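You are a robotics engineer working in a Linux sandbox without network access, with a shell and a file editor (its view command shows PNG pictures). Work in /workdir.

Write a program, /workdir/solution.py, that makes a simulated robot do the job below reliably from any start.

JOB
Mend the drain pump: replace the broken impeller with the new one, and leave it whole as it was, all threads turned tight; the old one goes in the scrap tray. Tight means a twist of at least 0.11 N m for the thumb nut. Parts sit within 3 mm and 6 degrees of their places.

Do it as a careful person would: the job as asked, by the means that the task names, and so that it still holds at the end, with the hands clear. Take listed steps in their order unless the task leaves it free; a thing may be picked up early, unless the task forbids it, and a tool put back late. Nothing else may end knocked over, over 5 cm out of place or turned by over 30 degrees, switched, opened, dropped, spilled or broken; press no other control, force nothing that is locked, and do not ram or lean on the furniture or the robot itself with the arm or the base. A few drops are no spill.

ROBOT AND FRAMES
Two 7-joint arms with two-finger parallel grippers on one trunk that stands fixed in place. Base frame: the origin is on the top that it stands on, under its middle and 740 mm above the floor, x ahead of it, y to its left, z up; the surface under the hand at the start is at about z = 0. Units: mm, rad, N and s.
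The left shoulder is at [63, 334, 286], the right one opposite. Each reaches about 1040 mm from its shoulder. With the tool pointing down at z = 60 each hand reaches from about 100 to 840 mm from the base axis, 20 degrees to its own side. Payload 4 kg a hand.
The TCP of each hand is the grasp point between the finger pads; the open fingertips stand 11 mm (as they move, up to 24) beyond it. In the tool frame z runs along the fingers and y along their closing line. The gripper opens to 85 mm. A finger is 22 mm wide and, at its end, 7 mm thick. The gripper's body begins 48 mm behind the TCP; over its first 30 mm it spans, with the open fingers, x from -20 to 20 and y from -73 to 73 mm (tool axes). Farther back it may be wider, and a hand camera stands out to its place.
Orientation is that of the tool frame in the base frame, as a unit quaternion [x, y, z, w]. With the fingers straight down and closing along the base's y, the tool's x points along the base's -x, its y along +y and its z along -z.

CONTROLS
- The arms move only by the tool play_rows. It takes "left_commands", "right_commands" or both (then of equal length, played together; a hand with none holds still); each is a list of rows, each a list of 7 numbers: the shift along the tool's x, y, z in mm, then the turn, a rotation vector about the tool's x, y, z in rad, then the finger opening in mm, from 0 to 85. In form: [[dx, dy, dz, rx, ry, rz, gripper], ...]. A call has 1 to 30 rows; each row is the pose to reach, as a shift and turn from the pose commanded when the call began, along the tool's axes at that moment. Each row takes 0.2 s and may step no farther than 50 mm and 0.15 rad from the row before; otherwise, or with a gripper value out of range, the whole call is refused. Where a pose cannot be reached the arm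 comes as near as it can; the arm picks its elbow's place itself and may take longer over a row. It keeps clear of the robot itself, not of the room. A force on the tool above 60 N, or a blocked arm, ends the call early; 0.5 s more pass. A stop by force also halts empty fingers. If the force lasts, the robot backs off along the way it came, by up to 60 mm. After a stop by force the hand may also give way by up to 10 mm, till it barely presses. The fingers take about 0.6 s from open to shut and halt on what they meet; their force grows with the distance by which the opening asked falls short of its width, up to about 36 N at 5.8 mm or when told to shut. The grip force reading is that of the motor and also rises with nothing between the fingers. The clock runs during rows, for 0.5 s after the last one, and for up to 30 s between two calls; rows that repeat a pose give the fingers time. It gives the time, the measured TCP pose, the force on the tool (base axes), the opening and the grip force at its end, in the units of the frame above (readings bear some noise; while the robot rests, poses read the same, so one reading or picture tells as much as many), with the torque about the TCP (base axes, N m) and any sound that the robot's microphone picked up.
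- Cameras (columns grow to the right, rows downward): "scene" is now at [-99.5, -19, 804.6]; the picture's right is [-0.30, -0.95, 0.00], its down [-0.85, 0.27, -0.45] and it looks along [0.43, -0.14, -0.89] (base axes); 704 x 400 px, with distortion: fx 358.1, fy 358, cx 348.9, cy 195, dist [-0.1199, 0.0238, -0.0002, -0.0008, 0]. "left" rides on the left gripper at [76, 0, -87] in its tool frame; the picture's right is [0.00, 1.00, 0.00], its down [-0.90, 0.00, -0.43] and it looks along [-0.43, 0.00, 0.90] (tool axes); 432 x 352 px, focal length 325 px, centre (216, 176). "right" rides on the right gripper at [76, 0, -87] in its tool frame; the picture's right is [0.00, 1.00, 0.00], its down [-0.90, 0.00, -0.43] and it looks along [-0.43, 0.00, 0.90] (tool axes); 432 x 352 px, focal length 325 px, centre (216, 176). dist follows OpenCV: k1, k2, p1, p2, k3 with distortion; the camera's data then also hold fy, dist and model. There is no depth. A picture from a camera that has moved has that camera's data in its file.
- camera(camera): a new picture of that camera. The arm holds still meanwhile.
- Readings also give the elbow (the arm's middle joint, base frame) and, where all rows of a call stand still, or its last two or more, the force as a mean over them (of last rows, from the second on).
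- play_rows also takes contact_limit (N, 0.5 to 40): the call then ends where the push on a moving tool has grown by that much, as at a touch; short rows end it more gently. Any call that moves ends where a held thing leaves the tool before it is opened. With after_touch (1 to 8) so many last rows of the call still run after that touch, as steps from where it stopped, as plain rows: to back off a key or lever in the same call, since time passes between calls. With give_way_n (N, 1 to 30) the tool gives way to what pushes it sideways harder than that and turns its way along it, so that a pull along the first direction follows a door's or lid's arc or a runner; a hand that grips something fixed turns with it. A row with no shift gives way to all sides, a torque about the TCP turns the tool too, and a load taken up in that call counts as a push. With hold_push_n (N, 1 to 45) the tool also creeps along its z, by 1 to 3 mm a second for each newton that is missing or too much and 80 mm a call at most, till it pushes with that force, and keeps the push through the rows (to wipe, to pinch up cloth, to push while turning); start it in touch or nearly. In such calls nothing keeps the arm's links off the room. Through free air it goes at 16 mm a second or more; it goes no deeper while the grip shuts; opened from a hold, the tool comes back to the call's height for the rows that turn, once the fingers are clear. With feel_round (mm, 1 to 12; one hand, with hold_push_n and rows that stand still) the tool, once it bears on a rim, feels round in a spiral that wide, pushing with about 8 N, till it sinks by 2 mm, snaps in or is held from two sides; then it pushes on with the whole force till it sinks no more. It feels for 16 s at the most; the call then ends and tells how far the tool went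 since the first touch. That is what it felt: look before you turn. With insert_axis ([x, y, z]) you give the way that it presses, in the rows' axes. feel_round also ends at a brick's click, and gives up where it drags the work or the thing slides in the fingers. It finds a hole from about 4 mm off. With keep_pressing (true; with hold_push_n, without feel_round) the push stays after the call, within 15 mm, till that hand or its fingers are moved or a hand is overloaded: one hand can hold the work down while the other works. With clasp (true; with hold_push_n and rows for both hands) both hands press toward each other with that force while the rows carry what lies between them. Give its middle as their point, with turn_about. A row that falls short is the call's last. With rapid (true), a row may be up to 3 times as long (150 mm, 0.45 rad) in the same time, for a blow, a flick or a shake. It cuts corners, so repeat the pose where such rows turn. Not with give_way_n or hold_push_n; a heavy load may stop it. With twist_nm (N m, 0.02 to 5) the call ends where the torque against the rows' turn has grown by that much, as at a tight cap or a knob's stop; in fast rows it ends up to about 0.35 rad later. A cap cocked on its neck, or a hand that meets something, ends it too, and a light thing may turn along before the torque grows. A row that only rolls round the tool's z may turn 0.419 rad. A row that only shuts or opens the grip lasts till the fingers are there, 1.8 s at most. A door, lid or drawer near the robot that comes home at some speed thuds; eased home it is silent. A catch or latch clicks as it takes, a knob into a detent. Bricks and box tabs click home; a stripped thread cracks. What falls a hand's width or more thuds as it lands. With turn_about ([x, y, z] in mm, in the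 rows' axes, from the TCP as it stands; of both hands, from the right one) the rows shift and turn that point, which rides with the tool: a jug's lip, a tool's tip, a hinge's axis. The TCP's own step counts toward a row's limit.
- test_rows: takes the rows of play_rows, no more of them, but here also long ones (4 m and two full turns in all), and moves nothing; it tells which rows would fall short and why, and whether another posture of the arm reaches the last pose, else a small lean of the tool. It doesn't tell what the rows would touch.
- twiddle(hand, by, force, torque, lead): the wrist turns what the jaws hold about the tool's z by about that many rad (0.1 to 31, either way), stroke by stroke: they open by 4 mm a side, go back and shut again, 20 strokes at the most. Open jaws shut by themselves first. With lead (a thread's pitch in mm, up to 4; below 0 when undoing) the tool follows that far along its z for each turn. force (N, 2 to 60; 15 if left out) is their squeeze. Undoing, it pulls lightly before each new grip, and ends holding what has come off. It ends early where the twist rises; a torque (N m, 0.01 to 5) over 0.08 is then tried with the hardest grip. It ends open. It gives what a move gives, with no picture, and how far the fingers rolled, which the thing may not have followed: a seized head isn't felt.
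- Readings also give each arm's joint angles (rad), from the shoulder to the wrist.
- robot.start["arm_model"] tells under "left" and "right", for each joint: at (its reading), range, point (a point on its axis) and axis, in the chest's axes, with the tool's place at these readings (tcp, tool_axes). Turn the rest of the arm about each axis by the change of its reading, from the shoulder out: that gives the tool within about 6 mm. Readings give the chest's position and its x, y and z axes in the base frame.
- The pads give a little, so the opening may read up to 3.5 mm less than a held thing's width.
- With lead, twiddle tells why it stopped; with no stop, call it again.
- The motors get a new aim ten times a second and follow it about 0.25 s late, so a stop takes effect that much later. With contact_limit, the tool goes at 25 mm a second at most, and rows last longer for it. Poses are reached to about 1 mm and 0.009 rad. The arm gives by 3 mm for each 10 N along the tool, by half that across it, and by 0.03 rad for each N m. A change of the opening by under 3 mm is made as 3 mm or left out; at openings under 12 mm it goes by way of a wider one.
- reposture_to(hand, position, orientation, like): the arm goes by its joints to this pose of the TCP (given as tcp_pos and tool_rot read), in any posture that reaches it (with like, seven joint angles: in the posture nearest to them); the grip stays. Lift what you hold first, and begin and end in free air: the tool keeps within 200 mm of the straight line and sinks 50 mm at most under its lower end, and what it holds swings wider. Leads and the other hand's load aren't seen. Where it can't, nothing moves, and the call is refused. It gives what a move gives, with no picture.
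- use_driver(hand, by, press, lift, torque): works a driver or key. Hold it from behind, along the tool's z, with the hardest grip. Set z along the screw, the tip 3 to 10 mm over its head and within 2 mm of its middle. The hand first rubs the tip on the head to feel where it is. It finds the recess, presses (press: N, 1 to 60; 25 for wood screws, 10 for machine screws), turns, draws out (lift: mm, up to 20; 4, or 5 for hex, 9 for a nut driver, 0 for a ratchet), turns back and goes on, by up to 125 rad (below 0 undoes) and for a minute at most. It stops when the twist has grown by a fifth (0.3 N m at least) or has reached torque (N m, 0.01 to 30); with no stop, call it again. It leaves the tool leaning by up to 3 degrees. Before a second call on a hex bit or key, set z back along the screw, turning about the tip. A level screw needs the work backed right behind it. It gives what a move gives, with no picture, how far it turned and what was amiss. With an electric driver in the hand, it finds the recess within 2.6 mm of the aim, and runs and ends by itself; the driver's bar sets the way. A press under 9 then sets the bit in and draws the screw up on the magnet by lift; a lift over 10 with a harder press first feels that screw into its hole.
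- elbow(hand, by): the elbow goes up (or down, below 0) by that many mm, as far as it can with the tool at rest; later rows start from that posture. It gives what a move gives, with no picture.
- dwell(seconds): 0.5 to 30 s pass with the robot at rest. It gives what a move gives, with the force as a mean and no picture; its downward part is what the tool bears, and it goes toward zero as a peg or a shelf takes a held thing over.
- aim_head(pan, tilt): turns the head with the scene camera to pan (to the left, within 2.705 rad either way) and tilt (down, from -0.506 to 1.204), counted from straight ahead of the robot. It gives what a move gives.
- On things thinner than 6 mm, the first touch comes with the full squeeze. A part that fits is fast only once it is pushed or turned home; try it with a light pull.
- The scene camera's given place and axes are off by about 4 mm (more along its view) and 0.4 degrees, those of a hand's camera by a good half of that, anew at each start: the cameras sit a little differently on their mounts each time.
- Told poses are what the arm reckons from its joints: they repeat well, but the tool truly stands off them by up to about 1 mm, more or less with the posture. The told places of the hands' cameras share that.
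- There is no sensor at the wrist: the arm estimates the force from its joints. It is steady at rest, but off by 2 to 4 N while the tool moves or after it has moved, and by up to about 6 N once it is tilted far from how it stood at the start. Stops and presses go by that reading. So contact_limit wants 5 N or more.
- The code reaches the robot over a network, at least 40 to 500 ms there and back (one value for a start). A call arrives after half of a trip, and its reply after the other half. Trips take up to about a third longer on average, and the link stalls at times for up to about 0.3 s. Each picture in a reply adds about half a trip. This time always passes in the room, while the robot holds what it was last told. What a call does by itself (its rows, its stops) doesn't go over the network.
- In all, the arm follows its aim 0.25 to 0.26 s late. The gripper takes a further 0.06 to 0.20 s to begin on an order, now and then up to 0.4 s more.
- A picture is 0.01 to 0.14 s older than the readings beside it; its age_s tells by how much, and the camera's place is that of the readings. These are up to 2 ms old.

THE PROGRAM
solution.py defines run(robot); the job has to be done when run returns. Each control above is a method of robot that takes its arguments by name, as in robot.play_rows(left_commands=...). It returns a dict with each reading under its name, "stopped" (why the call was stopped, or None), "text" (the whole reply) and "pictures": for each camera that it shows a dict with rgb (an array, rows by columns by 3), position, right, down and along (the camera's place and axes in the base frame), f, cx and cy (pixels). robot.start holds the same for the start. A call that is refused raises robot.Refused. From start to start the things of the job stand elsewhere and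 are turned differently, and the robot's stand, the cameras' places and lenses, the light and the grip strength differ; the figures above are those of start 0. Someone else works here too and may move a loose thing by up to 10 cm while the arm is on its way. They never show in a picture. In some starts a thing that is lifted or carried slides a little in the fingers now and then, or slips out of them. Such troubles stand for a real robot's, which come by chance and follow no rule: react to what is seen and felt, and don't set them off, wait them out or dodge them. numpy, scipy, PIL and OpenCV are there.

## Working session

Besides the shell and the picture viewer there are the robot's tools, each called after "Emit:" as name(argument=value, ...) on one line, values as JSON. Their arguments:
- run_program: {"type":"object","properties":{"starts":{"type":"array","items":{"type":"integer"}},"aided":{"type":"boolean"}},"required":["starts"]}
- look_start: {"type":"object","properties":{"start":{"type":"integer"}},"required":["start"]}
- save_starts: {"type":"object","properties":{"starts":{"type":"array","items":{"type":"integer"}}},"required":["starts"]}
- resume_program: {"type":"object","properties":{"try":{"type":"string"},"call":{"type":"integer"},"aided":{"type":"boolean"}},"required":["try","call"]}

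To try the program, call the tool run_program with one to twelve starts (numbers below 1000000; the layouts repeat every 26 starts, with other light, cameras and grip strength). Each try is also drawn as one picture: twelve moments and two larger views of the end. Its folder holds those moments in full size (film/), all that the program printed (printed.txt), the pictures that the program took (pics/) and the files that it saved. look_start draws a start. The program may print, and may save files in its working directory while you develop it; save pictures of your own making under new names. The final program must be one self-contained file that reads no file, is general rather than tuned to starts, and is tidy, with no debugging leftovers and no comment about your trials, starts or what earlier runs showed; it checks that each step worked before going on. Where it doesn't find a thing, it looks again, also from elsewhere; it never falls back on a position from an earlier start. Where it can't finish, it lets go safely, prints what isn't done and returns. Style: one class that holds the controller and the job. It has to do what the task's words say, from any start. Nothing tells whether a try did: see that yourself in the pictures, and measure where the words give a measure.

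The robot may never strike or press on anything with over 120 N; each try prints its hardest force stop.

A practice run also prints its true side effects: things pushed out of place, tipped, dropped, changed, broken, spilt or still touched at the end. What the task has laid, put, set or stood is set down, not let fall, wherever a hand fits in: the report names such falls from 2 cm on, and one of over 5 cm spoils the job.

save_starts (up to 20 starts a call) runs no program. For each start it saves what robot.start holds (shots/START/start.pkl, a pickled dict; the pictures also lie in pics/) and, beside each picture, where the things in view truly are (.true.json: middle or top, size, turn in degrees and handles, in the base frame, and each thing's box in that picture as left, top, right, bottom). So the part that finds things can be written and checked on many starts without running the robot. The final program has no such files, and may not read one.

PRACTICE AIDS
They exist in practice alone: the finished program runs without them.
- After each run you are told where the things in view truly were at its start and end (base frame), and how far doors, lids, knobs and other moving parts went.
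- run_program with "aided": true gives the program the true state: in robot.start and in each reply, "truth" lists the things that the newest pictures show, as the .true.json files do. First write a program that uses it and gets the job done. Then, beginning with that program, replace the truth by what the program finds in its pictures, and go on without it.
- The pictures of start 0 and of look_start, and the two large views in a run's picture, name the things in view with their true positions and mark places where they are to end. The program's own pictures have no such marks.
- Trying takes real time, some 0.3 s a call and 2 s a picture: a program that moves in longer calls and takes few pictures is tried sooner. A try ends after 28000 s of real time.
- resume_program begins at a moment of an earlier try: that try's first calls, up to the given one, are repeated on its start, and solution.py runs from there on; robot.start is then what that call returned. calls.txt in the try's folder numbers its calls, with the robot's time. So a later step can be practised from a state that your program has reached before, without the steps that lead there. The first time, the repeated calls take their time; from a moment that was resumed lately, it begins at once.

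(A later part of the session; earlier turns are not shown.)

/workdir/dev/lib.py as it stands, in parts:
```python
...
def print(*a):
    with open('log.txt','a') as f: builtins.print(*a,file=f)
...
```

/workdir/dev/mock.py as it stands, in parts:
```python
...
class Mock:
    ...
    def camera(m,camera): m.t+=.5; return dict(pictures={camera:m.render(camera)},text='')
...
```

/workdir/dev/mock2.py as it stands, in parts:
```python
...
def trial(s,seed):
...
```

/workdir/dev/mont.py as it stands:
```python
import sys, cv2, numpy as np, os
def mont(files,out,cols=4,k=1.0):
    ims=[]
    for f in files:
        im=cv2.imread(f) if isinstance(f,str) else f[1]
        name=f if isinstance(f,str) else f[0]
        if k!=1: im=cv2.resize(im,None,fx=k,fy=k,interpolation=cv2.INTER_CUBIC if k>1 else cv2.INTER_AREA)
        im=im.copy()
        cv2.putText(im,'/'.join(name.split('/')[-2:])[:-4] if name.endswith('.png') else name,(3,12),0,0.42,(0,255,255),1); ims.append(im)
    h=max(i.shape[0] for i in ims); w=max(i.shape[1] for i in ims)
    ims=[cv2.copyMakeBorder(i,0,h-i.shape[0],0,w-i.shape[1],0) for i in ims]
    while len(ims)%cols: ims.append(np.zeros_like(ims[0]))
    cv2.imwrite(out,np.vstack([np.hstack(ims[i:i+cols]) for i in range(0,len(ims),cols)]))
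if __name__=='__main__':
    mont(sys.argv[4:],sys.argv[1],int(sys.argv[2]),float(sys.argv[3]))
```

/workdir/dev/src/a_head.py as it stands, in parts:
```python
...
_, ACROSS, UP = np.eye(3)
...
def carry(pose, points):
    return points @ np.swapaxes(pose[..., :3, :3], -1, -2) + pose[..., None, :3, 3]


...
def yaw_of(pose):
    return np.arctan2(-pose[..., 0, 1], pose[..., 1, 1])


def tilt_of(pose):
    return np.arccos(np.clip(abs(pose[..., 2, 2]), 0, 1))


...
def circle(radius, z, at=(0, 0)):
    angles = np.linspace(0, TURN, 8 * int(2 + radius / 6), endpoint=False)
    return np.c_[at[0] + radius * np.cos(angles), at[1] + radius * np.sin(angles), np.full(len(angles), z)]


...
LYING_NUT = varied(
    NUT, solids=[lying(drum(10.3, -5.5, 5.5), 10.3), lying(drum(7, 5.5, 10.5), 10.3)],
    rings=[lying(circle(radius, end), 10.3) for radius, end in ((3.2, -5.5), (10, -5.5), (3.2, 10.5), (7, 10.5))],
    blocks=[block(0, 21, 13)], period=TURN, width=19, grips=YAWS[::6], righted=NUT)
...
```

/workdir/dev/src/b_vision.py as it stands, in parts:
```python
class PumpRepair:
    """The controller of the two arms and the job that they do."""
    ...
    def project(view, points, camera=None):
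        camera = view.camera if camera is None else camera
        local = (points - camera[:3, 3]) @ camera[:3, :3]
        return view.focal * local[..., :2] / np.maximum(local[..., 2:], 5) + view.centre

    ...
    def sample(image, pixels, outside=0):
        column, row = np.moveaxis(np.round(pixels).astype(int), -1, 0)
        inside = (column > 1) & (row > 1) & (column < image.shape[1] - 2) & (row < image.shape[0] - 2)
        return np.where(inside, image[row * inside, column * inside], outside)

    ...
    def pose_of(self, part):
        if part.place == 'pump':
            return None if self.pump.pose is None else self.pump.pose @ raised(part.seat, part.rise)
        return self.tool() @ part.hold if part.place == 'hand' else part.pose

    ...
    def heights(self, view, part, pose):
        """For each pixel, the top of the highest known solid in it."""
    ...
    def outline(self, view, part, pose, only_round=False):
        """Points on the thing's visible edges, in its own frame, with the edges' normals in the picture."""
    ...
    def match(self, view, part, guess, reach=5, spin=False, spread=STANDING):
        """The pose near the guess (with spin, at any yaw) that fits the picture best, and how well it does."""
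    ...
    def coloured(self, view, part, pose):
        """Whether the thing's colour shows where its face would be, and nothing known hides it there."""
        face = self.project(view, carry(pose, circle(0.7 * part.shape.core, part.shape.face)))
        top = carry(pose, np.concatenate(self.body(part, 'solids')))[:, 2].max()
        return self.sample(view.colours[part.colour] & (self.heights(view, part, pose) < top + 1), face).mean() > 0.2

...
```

```bash
cd /workdir/dev; cat mock2.py; echo ------; cat mock.py; echo ------; cat mk.sh; echo -----; cat build.sh; echo -----; cat tail.py; echo ----; cat x4.py; nproc
```

```text
from mock import *
AX={id(NUT):UP,id(LYING_NUT):np.array([-1.,0,0]),id(UPTURNED_NUT):-UP}; NM={id(NUT):'U',id(LYING_NUT):'L',id(UPTURNED_NUT):'D'}
class M2(Mock):
    def play_rows(m,**kw):
        h=[k for k in kw if k.endswith('commands')][0].split('_')[0]; p=m.held[h]; P=None if p is None else p.pose.copy()
        r=Mock.play_rows(m,**kw)
        if p is not None and m.held[h] is None and not p.on and p.shapes[0] is NUT:
            a=P[:3,:3]@AX[id(p.shape)]; c=carry(P,p.shape.middle*UP)[0]*(1,1,0)
            p.shape=NUT if a[2]>.8 else UPTURNED_NUT if a[2]<-.8 else LYING_NUT
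            p.pose=upright(c,np.arctan2(-a[1],-a[0])); m.note('->'+NM[id(p.shape)],c[:2].round(),'%.0f'%np.degrees(np.arccos(a[2])))
        return r
def trial(s,seed):
    m=M2(s,seed); j=PumpRepair(m); t=time.time(); rng=np.random.default_rng(seed*100+s); j.get_ready(); w=m.w
    if os.environ.get('V'):
        pp=lambda T:'None' if T is None else '(%.0f %.0f %.0f y%.0f lean%.0f)'%(*T[:3,3],np.degrees(yaw_of(T)),np.degrees(np.arcsin(T[2,0])))
        def wrap(name):
            f=getattr(j,name)
            def g(*a,**k):
                r=f(*a,**k); print('   ',name,j.hand,pp(r) if name=='go_over' else (r,pp(a[0])) if name=='travel' else (r,NM[id(a[1].shape)],pp(a[1].pose),'true',[(NM[id(n.shape)],pp(n.pose)) for n in w.nuts if a[1].pose is not None and apart(n.pose,a[1].pose)<20]) if name=='recognise' and a[1] is not j.pump else r if isinstance(r,bool) else ''); return r
            if name!='travel' or os.environ['V']=='2': setattr(j,name,g)
        for nm in 'go_over travel recognise reach_for take lay find'.split(): wrap(nm)
    for k in range(3):
        free=np.minimum(CELL*cv2.distanceTransform(np.uint8(j.bare),cv2.DIST_L2,5),j.distances(GRID+UP,j.obstacles(j.main)))
        spots=GRID[(free>25)&(norm(GRID-j.pump.pose[:3,3],axis=2)<260)]; at=spots[rng.integers(len(spots))]
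        n,x=w.nuts[k],j.nuts[k]; n.on=False; n.thread=0; n.shape=(LYING_NUT,LYING_NUT,UPTURNED_NUT)[k]; n.pose=upright(at,rng.uniform(0,TURN))
        x.place='table'; x.pose=upright(at+rng.normal(0,20,3)*(1,1,0)); m.notes=[]; steps=0; t0=m.t; res='FAIL'
        try:
            j.find(x)
            for steps in range(20):
                if x.place=='table': j.pick(x)
                elif x.shape is NUT and tilt_of(x.hold)<.06 and j.hand==j.main: res='ok' if n.shape is NUT else 'WRONG'; j.lay(x); break
                else: j.lay(x)
        except RuntimeError as e: res='FAIL '+str(e)
        print(s,'LLD'[k],at[:2],res,'steps',steps,'sim %.0f'%(m.t-t0),'room %.0f'%m.minroom,[' '.join(q.split()[1:]) for q in m.notes[:7]],flush=True)
        if j.held: break
for a in sys.argv[1:]: trial(int(a)%26,int(a)//26)
------
"""offline stand-in for the robot: kinematics, crude contact, flat rendering"""
from tv import *
import lay, lib, traceback
class Refused(Exception): pass
COL=dict(pump=(70,68,72),tray=(190,50,45),old=(150,100,45),new=(225,222,210),chamber=(140,135,140),cover=(215,205,185),nut=(40,80,160))
class Mock:
    Refused=Refused
    def __init__(m,s,seed=0,mover=None,slip=None):
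        m.rng=np.random.default_rng(seed+s); st=pickle.load(open(f'/workdir/shots/{s}/start.pkl','rb')); T=lay.truth(s)
        m.w=PumpRepair(Record(start=st)); w=m.w; m.st=st
        g=lambda n:tpose(T[n][0])
        w.pump.pose=g('pump chamber'); w.pump.pose[2,3]=0; w.new.pose=g('new impeller'); w.tray.pose=g('scrap tray'); w.tray.pose[2,3]=0; w.new.pose[2,3]=0
        L=g('leaflet') if 'leaflet' in T else upright((-195,190*np.sign(w.pump.pose[1,3]),0),np.pi)
        m.leaf=L@frame((-96,0,0)); m.leaf[2,3]=0
        c,h,r=block(0,305,1,(0,210)); m.true_fix=[(m.leaf@pitched(LEAFLET.slope)@c,h,r)]
        for at in (1485,0),(0,1930):
            c,h,r=block(0,1500,0,(1000,1000),at); m.true_fix.append((w.pump.pose@c,h,r))
        w.fixtures=m.true_fix
        m.T={h:frame(st[h+'_tcp_pos'],Rotation.from_quat(st[h+'_tool_rot']).as_rotvec()) for h in SIDE}
        m.q={h:np.array(st[h+'_joint angles']) for h in SIDE}; m.g={h:85. for h in SIDE}; m.head=st['head pan, tilt']; m.t=0; m.held={h:None for h in SIDE}
        for p in w.things:
            if p.place=='pump': p.pose=w.pump.pose@p.seat; p.place='table'; p.on=True
            else: p.on=False
            p.thread=6.5 if p.shape is NUT else 0
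        m.lens={h:frame(m.rng.normal(0,[1,1,2.5]),m.rng.normal(0,.003,3)) for h in SIDE}
        m.mover=mover; m.slip=slip; m.minroom=99; m.where=None; m.calls=0; m.pics=0; m.notes=[]; m.grasps=0; m.lean=0
        m.start=dict(m.read(),pictures=dict(scene=m.render('scene')))
    def note(m,*a): m.notes.append('%.0f '%m.t+' '.join(map(str,a)))
    def read(m,stopped=None):
        m.calls+=1; r=dict(time=m.t,stopped=stopped,text='',pictures={}); r['head pan, tilt']=list(m.head)
        for h in SIDE:
            r[h+'_tcp_pos']=list(m.T[h][:3,3]); r[h+'_tool_rot']=list(Rotation.from_matrix(m.T[h][:3,:3]).as_quat()); r[h+'_joint angles']=list(m.q[h]); r[h+'_gripper_width']=m.g[h]; r[h+'_elbow']=list(m.w.elbows(h,m.T[h][None])[0,:3,3]); r[h+'_force']=[0,0,0]; r[h+'_moment']=[0,0,0]
        return r
    def render(m,cam):
        w=m.w
        if cam=='scene':
            told=upright((-100,-19,805),m.head[0])@pitched(np.pi/2+m.head[1])@upright(yaw=-np.pi/2); C=told@frame(m.rng.normal(0,2,3),m.rng.normal(0,.004,3)); f,W,H=358,704,400
        else: told=m.T[cam]@CAMERA; C=told@m.lens[cam]; f,W,H=325,432,352
        k=2; im=np.zeros((H*k,W*k,3),np.uint8); im[:]=(150,105,60); ctr=np.array([W/2,H/2])
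        def px(P):
            l=(P-C[:3,3])@C[:3,:3]
            if (l[:,2]<20).any():
                a,b=l[l[:,2]>=20],l[l[:,2]<20]
                if not len(a): return None
                t=(a[:,None,2]-20)/(a[:,None,2]-b[None,:,2]); l=np.r_[a,(a[:,None]+t[...,None]*(b[None]-a[:,None])).reshape(-1,3)]
            return ((f*l[:,:2]/l[:,2:]+ctr)*k-.5).clip(-30000,30000)
        def fill(P,c):
            u=px(P)
            if u is not None: cv2.fillConvexPoly(im,cv2.convexHull(np.round(u*16).astype(np.int32)),tuple(float(x) for x in np.clip(c,0,255)),cv2.LINE_8,4)
        fill(carry(w.pump.pose,np.array([(x,y,0.) for x in(-245,480) for y in(-620,620)])),(160,175,120))
        items=[(5,carry(m.leaf,bar(0,193,420,0,2)),(215,205,185),0),(100,carry(m.leaf@pitched(LEAFLET.slope),bar(0,1,420,0,305)),(235,230,215),0)]
        for p in w.things:
            if p.shapes[0] is NUT and p.shape is not NUT or p.shape is NUT and tilt_of(p.pose)>.3:
                ax=np.array([1.,0,0]) if p.shape is LYING_NUT else UP; sg=np.sign(((inv(p.pose)@C)[:3,3]-8*UP)@ax); c=np.array(COL['nut'],float); z0=p.pose[2,3]+12
                for sd in p.shape.solids:
                    a=sd@ax*sg; items.append((z0+.1*a.max(),carry(p.pose,sd),c*.75,0)); F=carry(p.pose,sd[a>a.max()-.01]); items.append((z0+.1*a.max()+.001,F,c*(1.15 if np.ptp(sd[:,1])<16 else .95),0))
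                    items.append((z0+.1*a.max()+.002,F.mean(0)+(F-F.mean(0))*6.4/np.ptp(sd[:,1]),c*.3,0))
                continue
            key='nut' if p.shape is NUT else [n for n in COL if n!='nut' and getattr(w,n) is p][0]; c=np.array(COL[key],float)
            for i,sd in enumerate(p.shape.solids):
                P=carry(p.pose,sd); cc=np.array((200,200,205.)) if key=='pump' and i==0 else np.array((170,160,150.)) if key=='pump' and i>1 else c
                items.append((P[:,2].max()*(key!='tray')+1e-3,P,cc*(.8-.07*(i%3)),0))
                if key!='tray': items.append((P[:,2].max()+.01,P[sd[:,2]>sd[:,2].max()-.01],cc*(1-.1*(i%2)),0))
            for i,rg in enumerate(sorted(p.shape.rings,key=lambda r:-np.ptp(r[:,0]))):
                P=carry(p.pose,rg); small=np.ptp(rg[:,0])<25 and len(rg)>8 and abs(np.ptp(rg[:,0])-13.8)>1
                items.append((P[:,2].max()*(key!='tray')+.02+.001*i,P,c*(.45 if small else 1.1),0))
        for h in SIDE: items.append((300,drum(47,0,340,SHOULDER[h][:2]),(225,222,220),0))
        items.append((150,drum(50,0,150),(70,72,95),0))
        if cam in SIDE: items+=[(900,carry(m.T[cam],s*(0.9,1,1)+(0,np.sign(s[0,1])*1.5,-1.5)),(35,33,30),0) for s in w.fingers(m.g[cam])]
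        for z,P,c,_ in sorted(items,key=lambda i:i[0]): fill(P,c)
        im=cv2.resize(im,(W,H),interpolation=cv2.INTER_AREA); m.pics+=1; m.lastim=im
        return dict(rgb=im,position=told[:3,3],right=told[:3,0],down=told[:3,1],along=told[:3,2],f=f,cx=W/2,cy=H/2)
    def camera(m,camera): m.t+=.5; return dict(pictures={camera:m.render(camera)},text='')
    def aim_head(m,pan,tilt): m.head=[pan,tilt]; m.t+=2; return m.read()
    def check(m,h,T):
        w=m.w; w.held=None; th=w.things; w.things=[]; w.fixtures=m.true_fix; r=w.room(h,T[None],m.g[h])[0]
        pts=carry(T,w.balls(m.g[h])[:,:3]); sz=w.balls(m.g[h])[:,3]; best=99
        for c,half,rad in m.true_fix:
            b=abs((pts-c[:3,3])@c[:3,:3])-half; best=min(best,(norm(b.clip(0),axis=1)-rad-sz).min())
        w.things=th
        if best<m.minroom: m.minroom=best; m.where=(h,T[:3,3].round(),round(m.t))
    def reach(m,h,T):
        d=norm(drawn_back(T,WRIST)[:3,3]-SHOULDER[h])
        w=m.w; w.held=None; b=w.balls(m.g[h]); pts=carry(T,b[:,:3]); col=min((norm(pts[:,:2]-s[:2],axis=1)-b[:,3]+1000*(pts[:,2]>380)).min() for s in SHOULDER.values())
        return 243<d<734 and col>58
    def reposture_to(m,hand,position,orientation,like):
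        m.T[hand]=frame(position,Rotation.from_quat(orientation).as_rotvec()); m.q[hand]=np.array(like); m.t+=2; m.check(hand,m.T[hand]); return m.read()
    def test_rows(m,**kw):
        (k,rows),=kw.items(); h=k.split('_')[0]; assert len(rows)<=30; m.t+=.3
        bad=[i+1 for i,r in enumerate(rows) if not m.reach(h,m.T[h]@frame(r[:3],r[3:6]))]
        return dict(text=f'would fall short: row {bad[0]}' if bad else 'every row is in reach')
    def support(m,p):
        w=m.w; P=p.pose; low=p.shape.radius*np.sin(tilt_of(P))
        if apart(P,w.pump.pose)<75:
            seats=[n.seat for n in w.nuts] if p.shape is NUT else [p.seat]; S=w.pump.pose@min(seats,key=lambda s:apart(P,w.pump.pose@s))
            e=apart(P,S)+(50*abs((yaw_of(P)-yaw_of(S)+np.pi)%TURN-np.pi) if p.shape.period==TURN else 0)
            if e<1.5 or P[2,3]<p.shape.entry-1: return (102-min(p.thread,6) if p.shape is NUT else S[2,3]),S
            return p.shape.entry,None
        return (4 if apart(P,w.tray.pose)<30 else 0)+low,None
    def play_rows(m,contact_limit=None,**kw):
        (k,rows),=kw.items(); h=k.split('_')[0]; w=m.w
        if not 1<=len(rows)<=30: raise Refused('rows')
        prev=np.zeros(6)
        for r in rows:
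            d=np.array(r[:6])-prev; prev=np.array(r[:6])
            if norm(d[:3])>50 or norm(d[3:])>(.419 if norm(d[3:5])<1e-6 else .15) or not 0<=r[6]<=85: raise Refused(f'step {d}')
        T0=m.T[h]; noise=frame(m.rng.normal(0,.3,3)*(norm(rows[-1][:2])>1e-9)); stopped=None; prev=np.zeros(6)
        for r in rows:
            T=noise@T0@frame(r[:3],r[3:6]); roll=r[5]-prev[5]; m.t+=max(.2,abs(roll)/1.15,norm(np.array(r[:3])-prev[:3])/25 if contact_limit else 0); prev=np.array(r[:6])
            if not m.reach(h,T): m.note('out of reach',h,T[:3,3]); continue
            m.T[h]=T; m.check(h,T); p=m.held[h]
            if p is w.cover and p.on and all(n.thread>0 for n in w.nuts):
                D=T@p.hold@inv(p.pose); D=w.standing(D@w.pump.pose)@inv(w.pump.pose)
                for o in w.things:
                    if o.on or o is w.pump: o.pose=D@o.pose
            elif p is not None:
                if p.shape is NUT and p.on and abs(roll)>.01 and norm(r[:2])<1e-9:
                    p.thread=float(np.clip(p.thread+roll/TURN,0,6.5)); p.pose[2,3]=102-min(p.thread,6); p.hold=inv(T)@p.pose
                elif p.shape is NUT and p.thread>0 and (T@p.hold)[2,3]>p.pose[2,3]+2: stopped='force'; m.note('pulled threaded nut',p.thread); break
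                else:
                    p.pose=T@p.hold; z,S=m.support(p); p.on=S is not None and p.pose[2,3]<p.shape.entry
                    if p.pose[2,3]<z-.01:
                        m.T[h]=raised(T,z-p.pose[2,3]); p.pose=m.T[h]@p.hold; p.on=S is not None
                        if contact_limit: stopped='the force on the tool changed by as much as was asked'; break
                    if m.slip is not None and m.slip==m.grasps and apart(p.pose,w.pump.pose)>130 and p.pose[2,3]>40:
                        m.slip=None; m.note('SLIP',p.name); p.pose=w.standing(p.pose); m.held[h]=None; m.g[h]=0; stopped='the held thing left the tool'; break
            if r[6]>m.g[h]+1 and p is not None:
                m.held[h]=None; z,S=m.support(p)
                if p.pose[2,3]-z>3: m.note('fall',p.name,p.pose[2,3]-z)
                p.pose=upright((*(p.pose if S is None else S)[:2,3],z-p.shape.radius*np.sin(tilt_of(p.pose))*(S is None)),yaw_of(S if S is not None and p.shape.period==TURN else p.pose))
            if m.held[h] is None:
                if abs(r[6]-m.g[h])>3: m.t+=.6
                was=m.g[h]; m.g[h]=r[6]
                if r[6]<was-1:
                    for p in w.things[2:]:
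                        hold=inv(T)@p.pose; gp=hold@frame(p.shape.tips*UP+6*UP); tip=np.interp(p.shape.width,*FINGERTIP)-6
                        if r[6]<p.shape.width<was+1 and abs(gp[0,3])<8 and abs(gp[1,3])<(was-p.shape.width)/2+.5 and abs(gp[2,3]-tip)<9:
                            if not(p.shape is NUT and p.on): hold[1,3]=0; m.grasps+=1; m.lean=max(m.lean,np.degrees(tilt_of(T)))
                            p.hold=hold; m.held[h]=p; m.g[h]=p.shape.width; break
            if m.mover is not None and m.held[h] is None:
                p=w.things[m.mover]
                if not p.on and apart(p.pose,T)<30 and T[2,3]<75 and m.g[h]>p.shape.width+3 and r[2]>0:
                    for _ in range(200):
                        a=m.rng.uniform(0,TURN); N=frame((90*np.cos(a),90*np.sin(a),0))@p.pose; l=(inv(w.pump.pose)@N)[:2,3]; lf=(inv(m.leaf)@N)[:2,3]; R=p.shape.radius
                        if all(apart(N,o.pose)>R+o.shape.radius+8 for o in w.things if o is not p) and l[0]>-235+R and abs(l[1])<600-R and l[0]<470-R and min(norm(N[:2,3]-s[:2]) for s in [*SHOULDER.values(),np.zeros(3)])>R+75 and not(-R<lf[0]<193+R and abs(lf[1])<210+R):
                            p.pose=N; m.note('MOVED',p.name,N[:2,3]); break
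                    m.mover=None
        m.t+=.8
        try: m.q[h]=lib.ik(h,m.T[h][:3,3],m.T[h][:3,:3])
        except Exception: pass
        if not np.isfinite(m.q[h]).all(): m.q[h]=np.nan_to_num(m.q[h])
        return m.read(stopped)
    def twiddle(m,hand,by,force,torque,lead):
        p=min(m.w.nuts,key=lambda n:apart(n.pose,m.T[hand])); d=min(by,(6.5-p.thread)*TURN+.1); p.thread=min(6.5,p.thread+d/TURN); p.pose[2,3]=102-min(6,p.thread); m.T[hand]=m.T[hand]@upright(yaw=d); m.g[hand]=31; m.t+=8
        m.q[hand]=lib.ik(hand,m.T[hand][:3,3],m.T[hand][:3,:3])
        return dict(m.read('the twist at the wrist rose to the torque asked for' if d<by else None),**{'fingers rolled':d})
def one(s,**kw):
    m=Mock(s,**kw); j=PumpRepair(m); t=time.time(); log=[]
    for name in 'use find lay pick remove install discard spin tighten recover calibrate shift_pump'.split():
        def wrap(f,name=name):
            def g(*a):
                if name!='use' or a[0]!=j.hand: log.append('%s%s'%(name,''.join(':'+(x.name.split()[-1][:4] if hasattr(x,'name') else str(x)[:5] if not isinstance(x,np.ndarray) else str((x-j.pump.pose)[:2,3].round())) for x in a)))
                return f(*a)
            return g
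        setattr(j,name,wrap(getattr(j,name)))
    fr=j.free_rolls; arcs=[]
    def g():
        r=fr(); arcs.append(int(np.degrees(r[1]-r[0]))); return r
    j.free_rolls=g
    try: j.run()
    except Exception: traceback.print_exc()
    w=m.w; ok=all(p.on for p in w.things[3:]) and apart(w.old.pose,w.tray.pose)<15 and all(n.thread>6.4 for n in w.nuts)
    print(s,'OK' if ok else 'FAIL','sim %.0f real %.0f calls %d pics %d minroom %.0f lean %.0f'%(m.t,time.time()-t,m.calls,m.pics,m.minroom,m.lean),m.where if m.minroom<25 else '','arcs',arcs[:3],m.notes[:8],'\n   ',' '.join(l for l in log if not l.startswith(('spin','tighten')))[:900],flush=True)
    if not ok: cv2.imwrite(f'/workdir/dev/mock{s}.png',m.lastim[...,::-1])
    return m,j
if __name__=='__main__':
    for a in sys.argv[1:]:
        v=[int(x) if x else None for x in a.split(',')]+[None,None]
        one(v[0],mover=v[1],slip=v[2])
------
#!/bin/bash
export OMP_NUM_THREADS=1 OPENBLAS_NUM_THREADS=1; cd /workdir/dev
echo "$@" | tr ' ' '\n' | timeout 570 xargs -P2 -n2 python mock.py 2>&1 | grep -v "is mended" | sed -E 's/calibrate //; s/remove:1 lay:1 remove:2 lay:2 remove:3 lay:3 remove:cove lay:cove remove:cham lay:cham remove:impe/../; s/pick:cham install:cham pick:cove install:cove pick:3 install:3 pick:2 install:2 pick:1 install:1/../; s/Not done.*//; s/:impe//g' | cut -c1-400
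-----
#!/bin/bash
cd /workdir; cat dev/src/[a-h]_*.py > solution.py; [ "$1" = dev ] && cat dev/tail.py >> solution.py; python -m py_compile solution.py && wc -l solution.py
-----


# ---------------------------------------------------------------- development logging
import time, traceback, pickle
np.set_printoptions(suppress=True, precision=1, linewidth=220, floatmode='fixed')
LOG = open('log.txt', 'w', buffering=1)
def say(*a): print(*a, file=LOG)
def pp(T): return 'None' if T is None else '(%.1f %.1f %.1f y%.1f t%.1f)' % (*T[:3, 3], np.degrees(yaw_of(T)), np.degrees(tilt_of(T)))
def short(x):
    if hasattr(x, 'name'): return x.name
    if isinstance(x, np.ndarray): return pp(x) if x.shape == (4, 4) else str(x.shape)
    if isinstance(x, Record): return 'view'
    if isinstance(x, (float, np.floating)): return '%.2f' % x
    if isinstance(x, (tuple, list)): return '[' + ','.join(map(short, x)) + ']'
    return str(x)
def tpose(o):
    a = np.radians(o['yaw'] + 90); c = np.array((o.get('centre') or o['top'])[:2], float)
    if o['name'] == 'inlet cover': c = c - 14.4 * np.array([np.cos(a), np.sin(a)])
    return upright((*c, o['foot_top_z'][0] if 'foot_top_z' in o else 0), a)
class Spy:
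    def __init__(s, r): s.r, s.start, s.Refused, s.n, s.t, s.truth, s.job, s.pics, s.t0 = r, r.start, r.Refused, 0, 0, None, None, 0, time.time()
    def __getattr__(s, name):
        def call(**kw):
            s.n += 1
            try: rep = getattr(s.r, name)(**kw)
            except Exception as e:
                say('      #%d %s REFUSED %s' % (s.n, name, e)); raise
            s.t = rep.get('time', s.t)
            if name == 'camera':
                s.truth = rep.get('truth'); s.pics += 1; say('      #%d camera %s' % (s.n, kw['camera']))
            elif name == 'test_rows':
                if 'fall short' in rep['text']: say('      #%d test' % s.n, rep['text'][:260].replace('\n', ' '))
            elif name != 'aim_head':
                h = kw.get('hand') or [k for k in kw if k.endswith('_commands')][0].split('_')[0]
                T = frame(rep[h + '_tcp_pos'], Rotation.from_quat(rep[h + '_tool_rot']).as_rotvec())
                extra = [l for l in rep['text'].split('\n') if l and not l.startswith(('left_', 'right_', 'time', 'chest', 'head', 'stopped')) and 'joints allow' not in l]
                rows = kw.get(h + '_commands')
                say('      #%d t%.0f %s %s' % (s.n, s.t, name[:4], h[0]), 'n%d' % len(rows) if rows else '', 'cl%s' % kw['contact_limit'] if 'contact_limit' in kw else '', pp(T),
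                    'F', np.array(rep[h + '_force']), 'Mz%.2f' % rep[h + '_moment'][2], 'w%.1f' % rep[h + '_gripper_width'], 'q3,7 %.1f %.1f' % (rep[h + '_joint angles'][2], rep[h + '_joint angles'][6]), 'E%d,%d,%d' % tuple(rep[h + '_elbow']) if h + '_elbow' in rep else '',
                    ('STOP ' + rep['stopped'][:90]) if rep['stopped'] else '', ' | '.join(extra)[:200])
            return rep
        return call
def run(robot):
    spy = Spy(robot); job = PumpRepair(spy); depth = [0]
    def true_of(part, P):
        key = part.name.rstrip(' 123')
        if part is job.pump: c = [tpose(o) for o in spy.truth or [] if 'pump' in o['name'] and 'chamber' not in o['name'] and ('centre' in o or 'top' in o)]
        else: c = [tpose(o) for o in spy.truth or [] if o['name'] == key and ('centre' in o or 'top' in o)]
        return 'true ' + pp(min(c, key=lambda T: apart(T, P))) if c and P is not None else ''
    def wrap(name, quiet=False):
        f = getattr(job, name)
        def g(*a, **k):
            if not quiet: say(' ' * depth[0] + '> %s %s  t%.0f real %.0f' % (name, ' '.join(map(short, a)), spy.t, time.time() - spy.t0))
            depth[0] += 1
            try: r = f(*a, **k)
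            finally: depth[0] -= 1
            if name == 'recognise': say('     rec', a[1].name, r, pp(a[1].pose), true_of(a[1], a[1].pose), ' '.join(scores))
            elif name == 'check_hold': say('     hold', job.held.name, pp(job.held.hold), 'at', pp(job.pose_of(job.held)), true_of(job.held, job.pose_of(job.held)), ' '.join(scores))
            elif name == 'match': scores.append('%.2f' % r[1])
            elif name == 'calibrate': say('     lens', job.lens[job.main][:3, 3], 1000 * rotvec(job.lens[job.main]), pp(job.pump.pose), 'tray', pp(job.tray.pose), 'new', pp(job.new.pose), 'leaf', pp(job.fixtures[-1][0]), len(job.fixtures))
            elif name == 'travel':
                if not r: say('     travel failed', pp(a[0]))
            elif r is not None: say('     %s =' % name, short(r), ' '.join(scores) if name == 'rise_of' else '')
            if name in ('recognise', 'check_hold', 'rise_of'): scores.clear()
            return r
        setattr(job, name, g)
    scores = []
    for n in 'get_ready calibrate find lay pick remove install discard spin wiggle tighten recover inspect put withdraw stow shift_pump make_room enter'.split(): wrap(n)
    for n in 'recognise check_hold match rise_of go_over travel free_rolls lower looks_bare reach_for take back_out lies_in_tray'.split(): wrap(n, True)
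    try: globals().get('experiment', PumpRepair.run)(job)
    except Exception: say(traceback.format_exc()); print('EXCEPTION', traceback.format_exc()[-400:])
    say('END t%.0f calls %d pics %d real %.0f' % (spy.t, spy.n, spy.pics, time.time() - spy.t0))
----


def experiment(job):
    import os
    rng = np.random.default_rng(int.from_bytes(os.urandom(4), 'big'))
    job.get_ready(); job.make_room(); nut = job.nuts[0]
    job.transfer(nut, 'table'); G = job.grasps(NUT, False); res = []
    for k in range(5):
        try:
            while not job.held: job.pick(nut)
            while True:
                r, a = rng.uniform(38, 85), rng.uniform(0, TURN)
                P = job.grounded(nut, job.pump.pose @ upright((r * np.cos(a), r * np.sin(a), 0)))
                if job.distances(P[:3, 3] + 11 * UP, job.obstacles(job.main)) < 10.5 or 57 < r < 73: continue
                held, job.held = job.held, None
                ok = (np.minimum(job.room(job.main, P @ G, 31), job.room(job.main, drawn_back(P @ G, 55), 31)) > 2).any()
                job.held = held
                if ok and job.go_over(upright(P[:3, 3] * (1, 1, 0) + 172 * UP, YAWS) @ DOWN, 0, 31) is not None: break
            say('DROP', k, 'r %.0f a %.0f' % (r, np.degrees(a)), pp(P))
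            job.held = None; job.send([[0, 0, 0, 0, 0, 0, 30]] * 6); job.held = nut
            job.recover(); z = nut.pose[2, 3] if nut.pose is not None else -1
            job.transfer(nut, 'table')
            if apart(nut.pose, job.pump.pose) < 100: 
                for _ in range(8):
                    if not job.held: job.pick(nut)
                if not job.held: raise RuntimeError('not picked')
                job.transfer(nut, 'table')
            res.append('z%.0f ok' % z); say('RECOVERED', k)
        except InterruptedError:
            job.recover()
        except RuntimeError as e:
            res.append('r %.0f a %.0f z %.0f: %s' % (r, np.degrees(a), P[2, 3], e)); break
    print(res)
2
```

```bash
cd /workdir; diff <(cat dev/src_032/[a-h]_*.py) <(cat dev/src/[a-h]_*.py); ls; ls tries 2>/dev/null | tail -30
```

```text
73a74,78
> def lying(points, height):
>     """Lays a figure's z axis along x, at a height."""
>     return points[:, [2, 0, 1]] + height * UP
> 
> 
87a93,96
> def varied(record, **changes):
>     return Record(**{**vars(record), **changes})
> 
> 
103a113
> RIGHTING_LEAN = np.radians(-40)
128c138
<     solids=[drum(26.8, 0, 28), drum(9.9, -60, -25, (0, 14))[:, [2, 0, 1]]]
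---
>     solids=[drum(26.8, 0, 28), lying(drum(9.9, -60, -25), 14)]
133c143,144
<     entry=STUD_TOP, width=54, opening=68, tips=19, grips=np.radians([20, -20, 45, -45, 135, -135, 160, -160]))
---
>     entry=STUD_TOP, width=54, opening=68, tips=19, grips=np.radians([20, -20, 45, -45, 135, -135, 160, -160]),
>     righted=None)
140c151
<     entry=STUD_TOP, width=30, opening=46, tips=16.5, grips=YAWS[abs(np.sin(2 * YAWS)) > 0.8])
---
>     entry=STUD_TOP, width=30, opening=46, tips=16.5, grips=YAWS[abs(np.sin(2 * YAWS)) > 0.8], righted=None)
146c157
<     entry=SHAFT_TOP, width=40, opening=54, tips=0.7, grips=np.radians(np.arange(0, 360, 60)))
---
>     entry=SHAFT_TOP, width=40, opening=54, tips=0.7, grips=YAWS[::4], righted=None)
150c161,168
<     entry=STUD_TOP, width=21, opening=31, tips=4.2, grips=YAWS)
---
>     entry=STUD_TOP, width=21, opening=31, tips=4.2, grips=YAWS, righted=None, middle=10.5)
> LYING_NUT = varied(
>     NUT, solids=[lying(drum(10.3, -5.5, 5.5), 10.3), lying(drum(7, 5.5, 10.5), 10.3)],
>     rings=[lying(circle(radius, end), 10.3) for radius, end in ((3.2, -5.5), (10, -5.5), (3.2, 10.5), (7, 10.5))],
>     blocks=[block(0, 21, 13)], period=TURN, width=19, grips=YAWS[::6], righted=NUT)
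> UPTURNED_NUT = varied(
>     NUT, solids=[drum(10.3, 0, 11), drum(7, 11, 16)], rings=[circle(7, 16), circle(3.2, 16)],
>     face=8, tips=1, middle=5.5, righted=LYING_NUT)
175,176c193,195
<             return Record(name=name, shape=shape, colour=colour, seat=seat, place=place, rise=0, pose=None,
<                           hold=None, taker=None)
---
>             shapes = [NUT, LYING_NUT, UPTURNED_NUT] if shape is NUT else [shape]
>             return Record(name=name, shape=shape, shapes=shapes, colour=colour, seat=seat, place=place, rise=0,
>                           pose=None, hold=None, taker=None)
270a290,296
>     @staticmethod
>     def level(view, part, pose, piece):
>         """The height by which a piece hides others: that of its top, or on a lying nut of its nearer end."""
>         if part.shape is LYING_NUT:
>             return pose[2, 3] + LYING_NUT.middle + (piece[:, 0] * np.sign((inv(pose) @ view.camera)[0, 3])).max()
>         return carry(pose, piece)[:, 2].max()
> 
273c299
<         solids = [carry(pose, solid) for solid in self.body(part, 'solids')]
---
>         shown = [(part, pose, self.body(part, 'solids'))]
277,278c303,305
<                 solids += [carry(self.pose_of(other), solid) for solid in other.shape.solids]
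<         layers = sorted(((solid[:, 2].max(), solid) for solid in solids), key=lambda layer: layer[0])
---
>                 shown.append((other, self.pose_of(other), other.shape.solids))
>         layers = sorted(((self.level(view, thing, at, solid), carry(at, solid))
>                          for thing, at, solids in shown for solid in solids), key=lambda layer: layer[0])
291,292c318,319
<                 radii = norm(piece[:, :2], axis=1)
<                 if only_round and (len(piece) <= 8 or np.ptp(radii) > 2):
---
>                 unround = np.ptp(norm(piece[:, :2], axis=1)) + norm(piece[:, :2].mean(0))
>                 if only_round and (len(piece) <= 8 or unround > 2):
294,295c321
<                 corners = carry(pose, piece)
<                 top, pixels = corners[:, 2].max(), self.project(view, corners)
---
>                 top, pixels = self.level(view, part, pose, piece), self.project(view, carry(pose, piece))
355c381
<             marks = [self.edge_marks(Record(**{**vars(view), 'camera': view.camera @ lens}), part, start, reach)
---
>             marks = [self.edge_marks(varied(view, camera=view.camera @ lens), part, start, reach)
368,372c394,397
<         pose = guess
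<         if part is not self.tray:
<             pose, reach = self.slide(view, part, guess, reach, only_round=spin)[0], 1
<         if spin or part is self.tray:
<             count = int(spin * part.shape.period * part.shape.radius / 2.6) + 1
---
>         pose, score = self.slide(view, part, guess, reach, only_round=spin)
>         if spin:
>             pose, reach = (pose, 1) if score else (guess, reach)
>             count = int(part.shape.period * part.shape.radius / 2.6) + 1
377c402
<         return pose, self.slide(Record(**{**vars(view), 'camera': view.camera @ lens}), part, pose, 0)[1]
---
>         return pose, self.slide(varied(view, camera=view.camera @ lens), part, pose, 0)[1]
387c412
<         if part.shape is not NUT:
---
>         if part.shapes[0] is not NUT:
418c443
<                   and (other.colour == part.colour or other is self.pump and part.shape is not NUT)]
---
>                   and (other.colour == part.colour or other is self.pump and part.shapes[0] is not NUT)]
421a447,454
>     def sighting(self, view, part, shape, guess, reach, spin):
>         """How well a thing fits near a pose when it lies in a given way, or 0; with that pose and shape."""
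>         known, part.shape = part.shape, shape
>         pose, score = self.match(view, part, guess, reach, spin)
>         good = score > GOOD_FIT + 0.1 * (pose[2, 3] > PLATE_TOP / 2) and self.coloured(view, part, pose)
>         part.shape = known
>         return score * good, pose, shape
> 
423,424c456,457
<         """Finds a thing that stands free, where it was last seen or else anywhere in the view."""
<         found = []
---
>         """Finds a thing that stands free, where it was last seen or else anywhere in the view, and how it lies."""
>         found = [(0, part.pose, part.shape)]
426,434c459,465
<             found.append(self.match(view, part, self.grounded(part, part.pose), 8, spin=part is not self.pump))
<         if not found or found[0][1] < GOOD_FIT + 0.12 or not self.coloured(view, part, found[0][0]):
<             found += [self.match(view, part, hint, 6 + part.shape.core / 2, spin=True)
<                       for hint in self.hints([view], part)]
<         found = [(pose, score) for pose, score in found
<                  if score > GOOD_FIT + 0.1 * (pose[2, 3] > PLATE_TOP / 2) and self.coloured(view, part, pose)]
<         if found:
<             part.pose = max(found, key=lambda candidate: candidate[1])[0]
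<         return bool(found)
---
>             spin = part.shape is not PUMP and part.shape is not LYING_NUT
>             found += [self.sighting(view, part, shape, self.grounded(part, part.pose), 8, spin) for shape in part.shapes]
>         if max(sighting[0] for sighting in found) < GOOD_FIT + 0.12:
>             found += [self.sighting(view, part, shape, hint, 6 + shape.core / 2, True)
>                       for hint, shape in product(self.hints([view], part), part.shapes)]
>         score, part.pose, part.shape = max(found, key=lambda sighting: sighting[0])
>         return score > 0
905c936
<         leans, gap = (LEANS[:1], 0) if on_pump else (LEANS, 1.2)
---
>         leans, gap = (LEANS[:1], 0) if on_pump else (np.r_[[RIGHTING_LEAN] * bool(shape.righted), LEANS], 1.2)
909a941,945
>     @staticmethod
>     def rights(shape, holds):
>         """Whether a tumbled nut is held so that the hand can give it a quarter turn toward upright."""
>         return (holds[..., 0, 2] < -0.6) & ((holds[..., 1, 1] > 0.9) | (shape is UPTURNED_NUT))
> 
912c948
<         on_pump = part.place == 'pump'
---
>         on_pump, shape = part.place == 'pump', part.shape
914c950
<         grasps = self.grasps(part.shape, on_pump)
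---
>         grasps = self.grasps(shape, on_pump)
917,918c953,956
<         if not on_pump and part.shape.period == TURN:
<             there = self.room(self.main, self.pump.pose @ part.seat @ grasps, part.shape.opening, self.pump)
---
>         if shape.righted:
>             costs += 60 * ~self.rights(shape, inv(grasps))
>         elif not on_pump and shape.period == TURN:
>             there = self.room(self.main, self.pump.pose @ part.seat @ grasps, shape.opening, self.pump)
921c959
<         goal = self.go_over(goals, STAND_OFF, part.shape.opening, holder, costs, hands)
---
>         goal = self.go_over(goals, STAND_OFF, shape.opening, holder, costs, hands)
925c963
<         if not self.observe(holder):
---
>         if not self.observe(holder) or part.shape is not shape:
935c973
<             self.release(part.shape.opening, STAND_OFF)
---
>             self.release(shape.opening, STAND_OFF)
963a1002,1004
>             if part.shape.righted and self.rights(part.shape, part.hold):
>                 middle, part.shape = carry(part.hold, part.shape.middle * UP)[0], part.shape.righted
>                 part.hold = frame(middle) @ DOWN @ pitched(-RIGHTING_LEAN - TURN / 4) @ frame(-part.shape.middle * UP)
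973,974c1014,1015
<         if grasps[0][0] != self.hand:
<             grasps.append((self.hand, pitched(np.arcsin(part.hold[0, 2]))))
---
>         if part is self.held and (grasps[0][0] != self.hand or part.hold[0, 2] > 0.6):
>             grasps.append((self.hand, pitched(min(np.arcsin(part.hold[0, 2]), LEANS.max()))))
999c1040,1043
<         goal = self.go_over(poses @ inv(part.hold), STAND_OFF, shape.opening, costs=costs)
---
>         if shape.righted:
>             costs += 60 * (self.room(self.main, poses @ self.grasps(shape, False)[0], shape.opening) < 10)
>         askew = frame(turn=min(LEANS.max() - np.arcsin(part.hold[0, 2]), 0) * part.hold[1, :3])
>         goal = self.go_over(poses @ askew @ inv(part.hold), STAND_OFF, shape.opening, costs=costs)
1178c1222
<         if self.hand == self.main and tilt_of(part.hold) < 0.06:
---
>         if self.hand == self.main and tilt_of(part.hold) < 0.06 and not shape.righted:
1229c1273
<         for _ in range(24):
---
>         for _ in range(32):
__pycache__
dev
pics
runs
shots
solution.py
start0
```

```bash
cd /workdir/dev; head -5 tv.py; cat > t27.py <<'E'
from mock2 import *
E
sed -i 's/^for a in sys.argv\[1:\]: trial(int(a)%26,int(a)\/\/26)/if __name__=="__main__":\n    for a in sys.argv[1:]: trial(int(a)%26,int(a)\/\/26)/' mock2.py
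cat > t27.py <<'E'
import mock2
from mock2 import *
orig=PumpRepair.sighting; n=[0]
def sighting(self,view,part,shape,guess,reach,spin):
    r=orig(self,view,part,shape,guess,reach,spin)
    if part.shape is LYING_NUT and shape is LYING_NUT and r[0]==0 and np.degrees(tilt_of(view.tool))>35:
        pose,score=self.match(view,part,guess,reach,spin); print('score %.2f'%score,'col',self.coloured(view,part,pose),pose[:3,3],np.degrees(yaw_of(pose)),guess[:3,3],np.degrees(yaw_of(guess)))
        im=cv2.resize(view.image,None,fx=2,fy=2)
        pts,_=self.outline(view,part,pose)
        for u in self.project(view,carry(pose,pts)): cv2.circle(im,tuple(int(x) for x in 2*u+1),1,(255,0,0),-1)
        cv2.imwrite('a.png',im[...,::-1]); n[0]+=1
        if n[0]>1: sys.exit()
    return r
PumpRepair.sighting=sighting
trial(6,0)
E
OMP_NUM_THREADS=1 timeout 300 python t27.py
```

```text
import sys,time,pickle,json,glob,numpy as np,cv2
sys.path.insert(0,'/workdir/dev')
from mont import mont
np.set_printoptions(suppress=True,precision=2,linewidth=200)
import os
6 L [207. -49.] ok steps 3 sim 42 room 25 ['->U [ 286. -161.] 21', '->U [ 300. -175.] 0']
score 0.00 col False [125.46 -33.97   0.  ] 104.4605440667211 [134.46 -24.97   0.  ] 104.4605440667211
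score 0.00 col False [123.91 -39.09   0.  ] -173.33333333333337 [135. -28.   0.] -0.0[ WARN:0@27.686] global loadsave.cpp:1063 imwrite_ Unsupported depth image for selected encoder is fallbacked to CV_8U.
```

View /workdir/dev/a.png

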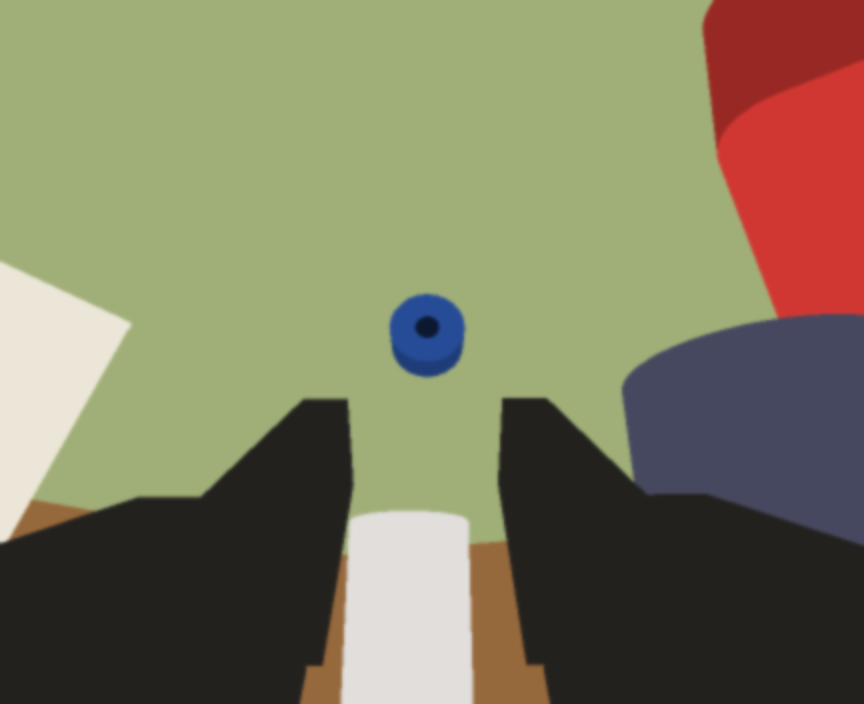

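```bash
cd /workdir/dev; sed -n '/def heights/,/def slide/p' src/b_vision.py | head -24; cat > t27.py <<'E'
import mock2
from mock2 import *
orig=PumpRepair.sighting; n=[0]
def sighting(self,view,part,shape,guess,reach,spin):
    r=orig(self,view,part,shape,guess,reach,spin)
    if part.shape is LYING_NUT and shape is LYING_NUT and r[0]==0 and np.degrees(tilt_of(view.tool))>35:
        u=self.project(view,guess[:3,3]+10*UP); print('px',u,'height there',self.sample(self.heights(view,part,guess),u),'cam',view.camera[:3,3])
        for o in self.things:
            P=self.pose_of(o)
            if P is None: continue
            for s in o.shape.solids:
                W=carry(P,s); h=cv2.convexHull(self.project(view,W).clip(-4000,4000).astype(np.float32))
                if cv2.pointPolygonTest(h,tuple(map(float,u)),False)>0: z=carry(inv(view.camera),W)[:,2]; print(o.name,'depth',z.min().round(),z.max().round())
        sys.exit()
    return r
PumpRepair.sighting=sighting
trial(6,0)
E
OMP_NUM_THREADS=1 timeout 300 python t27.py
```

```text
    def heights(self, view, part, pose):
        """For each pixel, the top of the highest known solid in it."""
        shown = [(part, pose, self.body(part, 'solids'))]
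        for other in self.things:
            counted = other is part or (other.place == 'pump' and part is self.pump)
            if not counted and other is not self.tray and self.pose_of(other) is not None:
                shown.append((other, self.pose_of(other), other.shape.solids))
        layers = sorted(((self.level(view, thing, at, solid), carry(at, solid))
                         for thing, at, solids in shown for solid in solids), key=lambda layer: layer[0])
        heights = np.full(view.image.shape[:2], -50, np.float32)
        for top, solid in layers + [(999, finger) for finger in view.fingers]:
            hull = cv2.convexHull(np.round(16 * self.project(view, solid).clip(-4000, 4000)).astype(np.int32))
            cv2.fillConvexPoly(heights, hull, float(top), shift=4)
        return heights

    def outline(self, view, part, pose, only_round=False):
        """Points on the thing's visible edges, in its own frame, with the edges' normals in the picture."""
        heights = self.heights(view, part, pose)
        points, normals = [np.zeros((0, 3))], [np.zeros((0, 2))]
        for what, step_down in (('solids', 0.3), ('rings', -0.3)):
            for piece in self.body(part, what):
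                unround = np.ptp(norm(piece[:, :2], axis=1)) + norm(piece[:, :2].mean(0))
                if only_round and (len(piece) <= 8 or unround > 2):
                    continue
6 L [207. -49.] ok steps 3 sim 42 room 25 ['->U [ 286. -161.] 21', '->U [ 300. -175.] 0']
px [213.16 166.86] height there 126.00003 cam [ 175.24 -185.4    90.82]
inlet cover depth -78.0 -40.0
thumb nut 2 depth 175.0 193.0
thumb nut 2 depth 186.0 196.0
```

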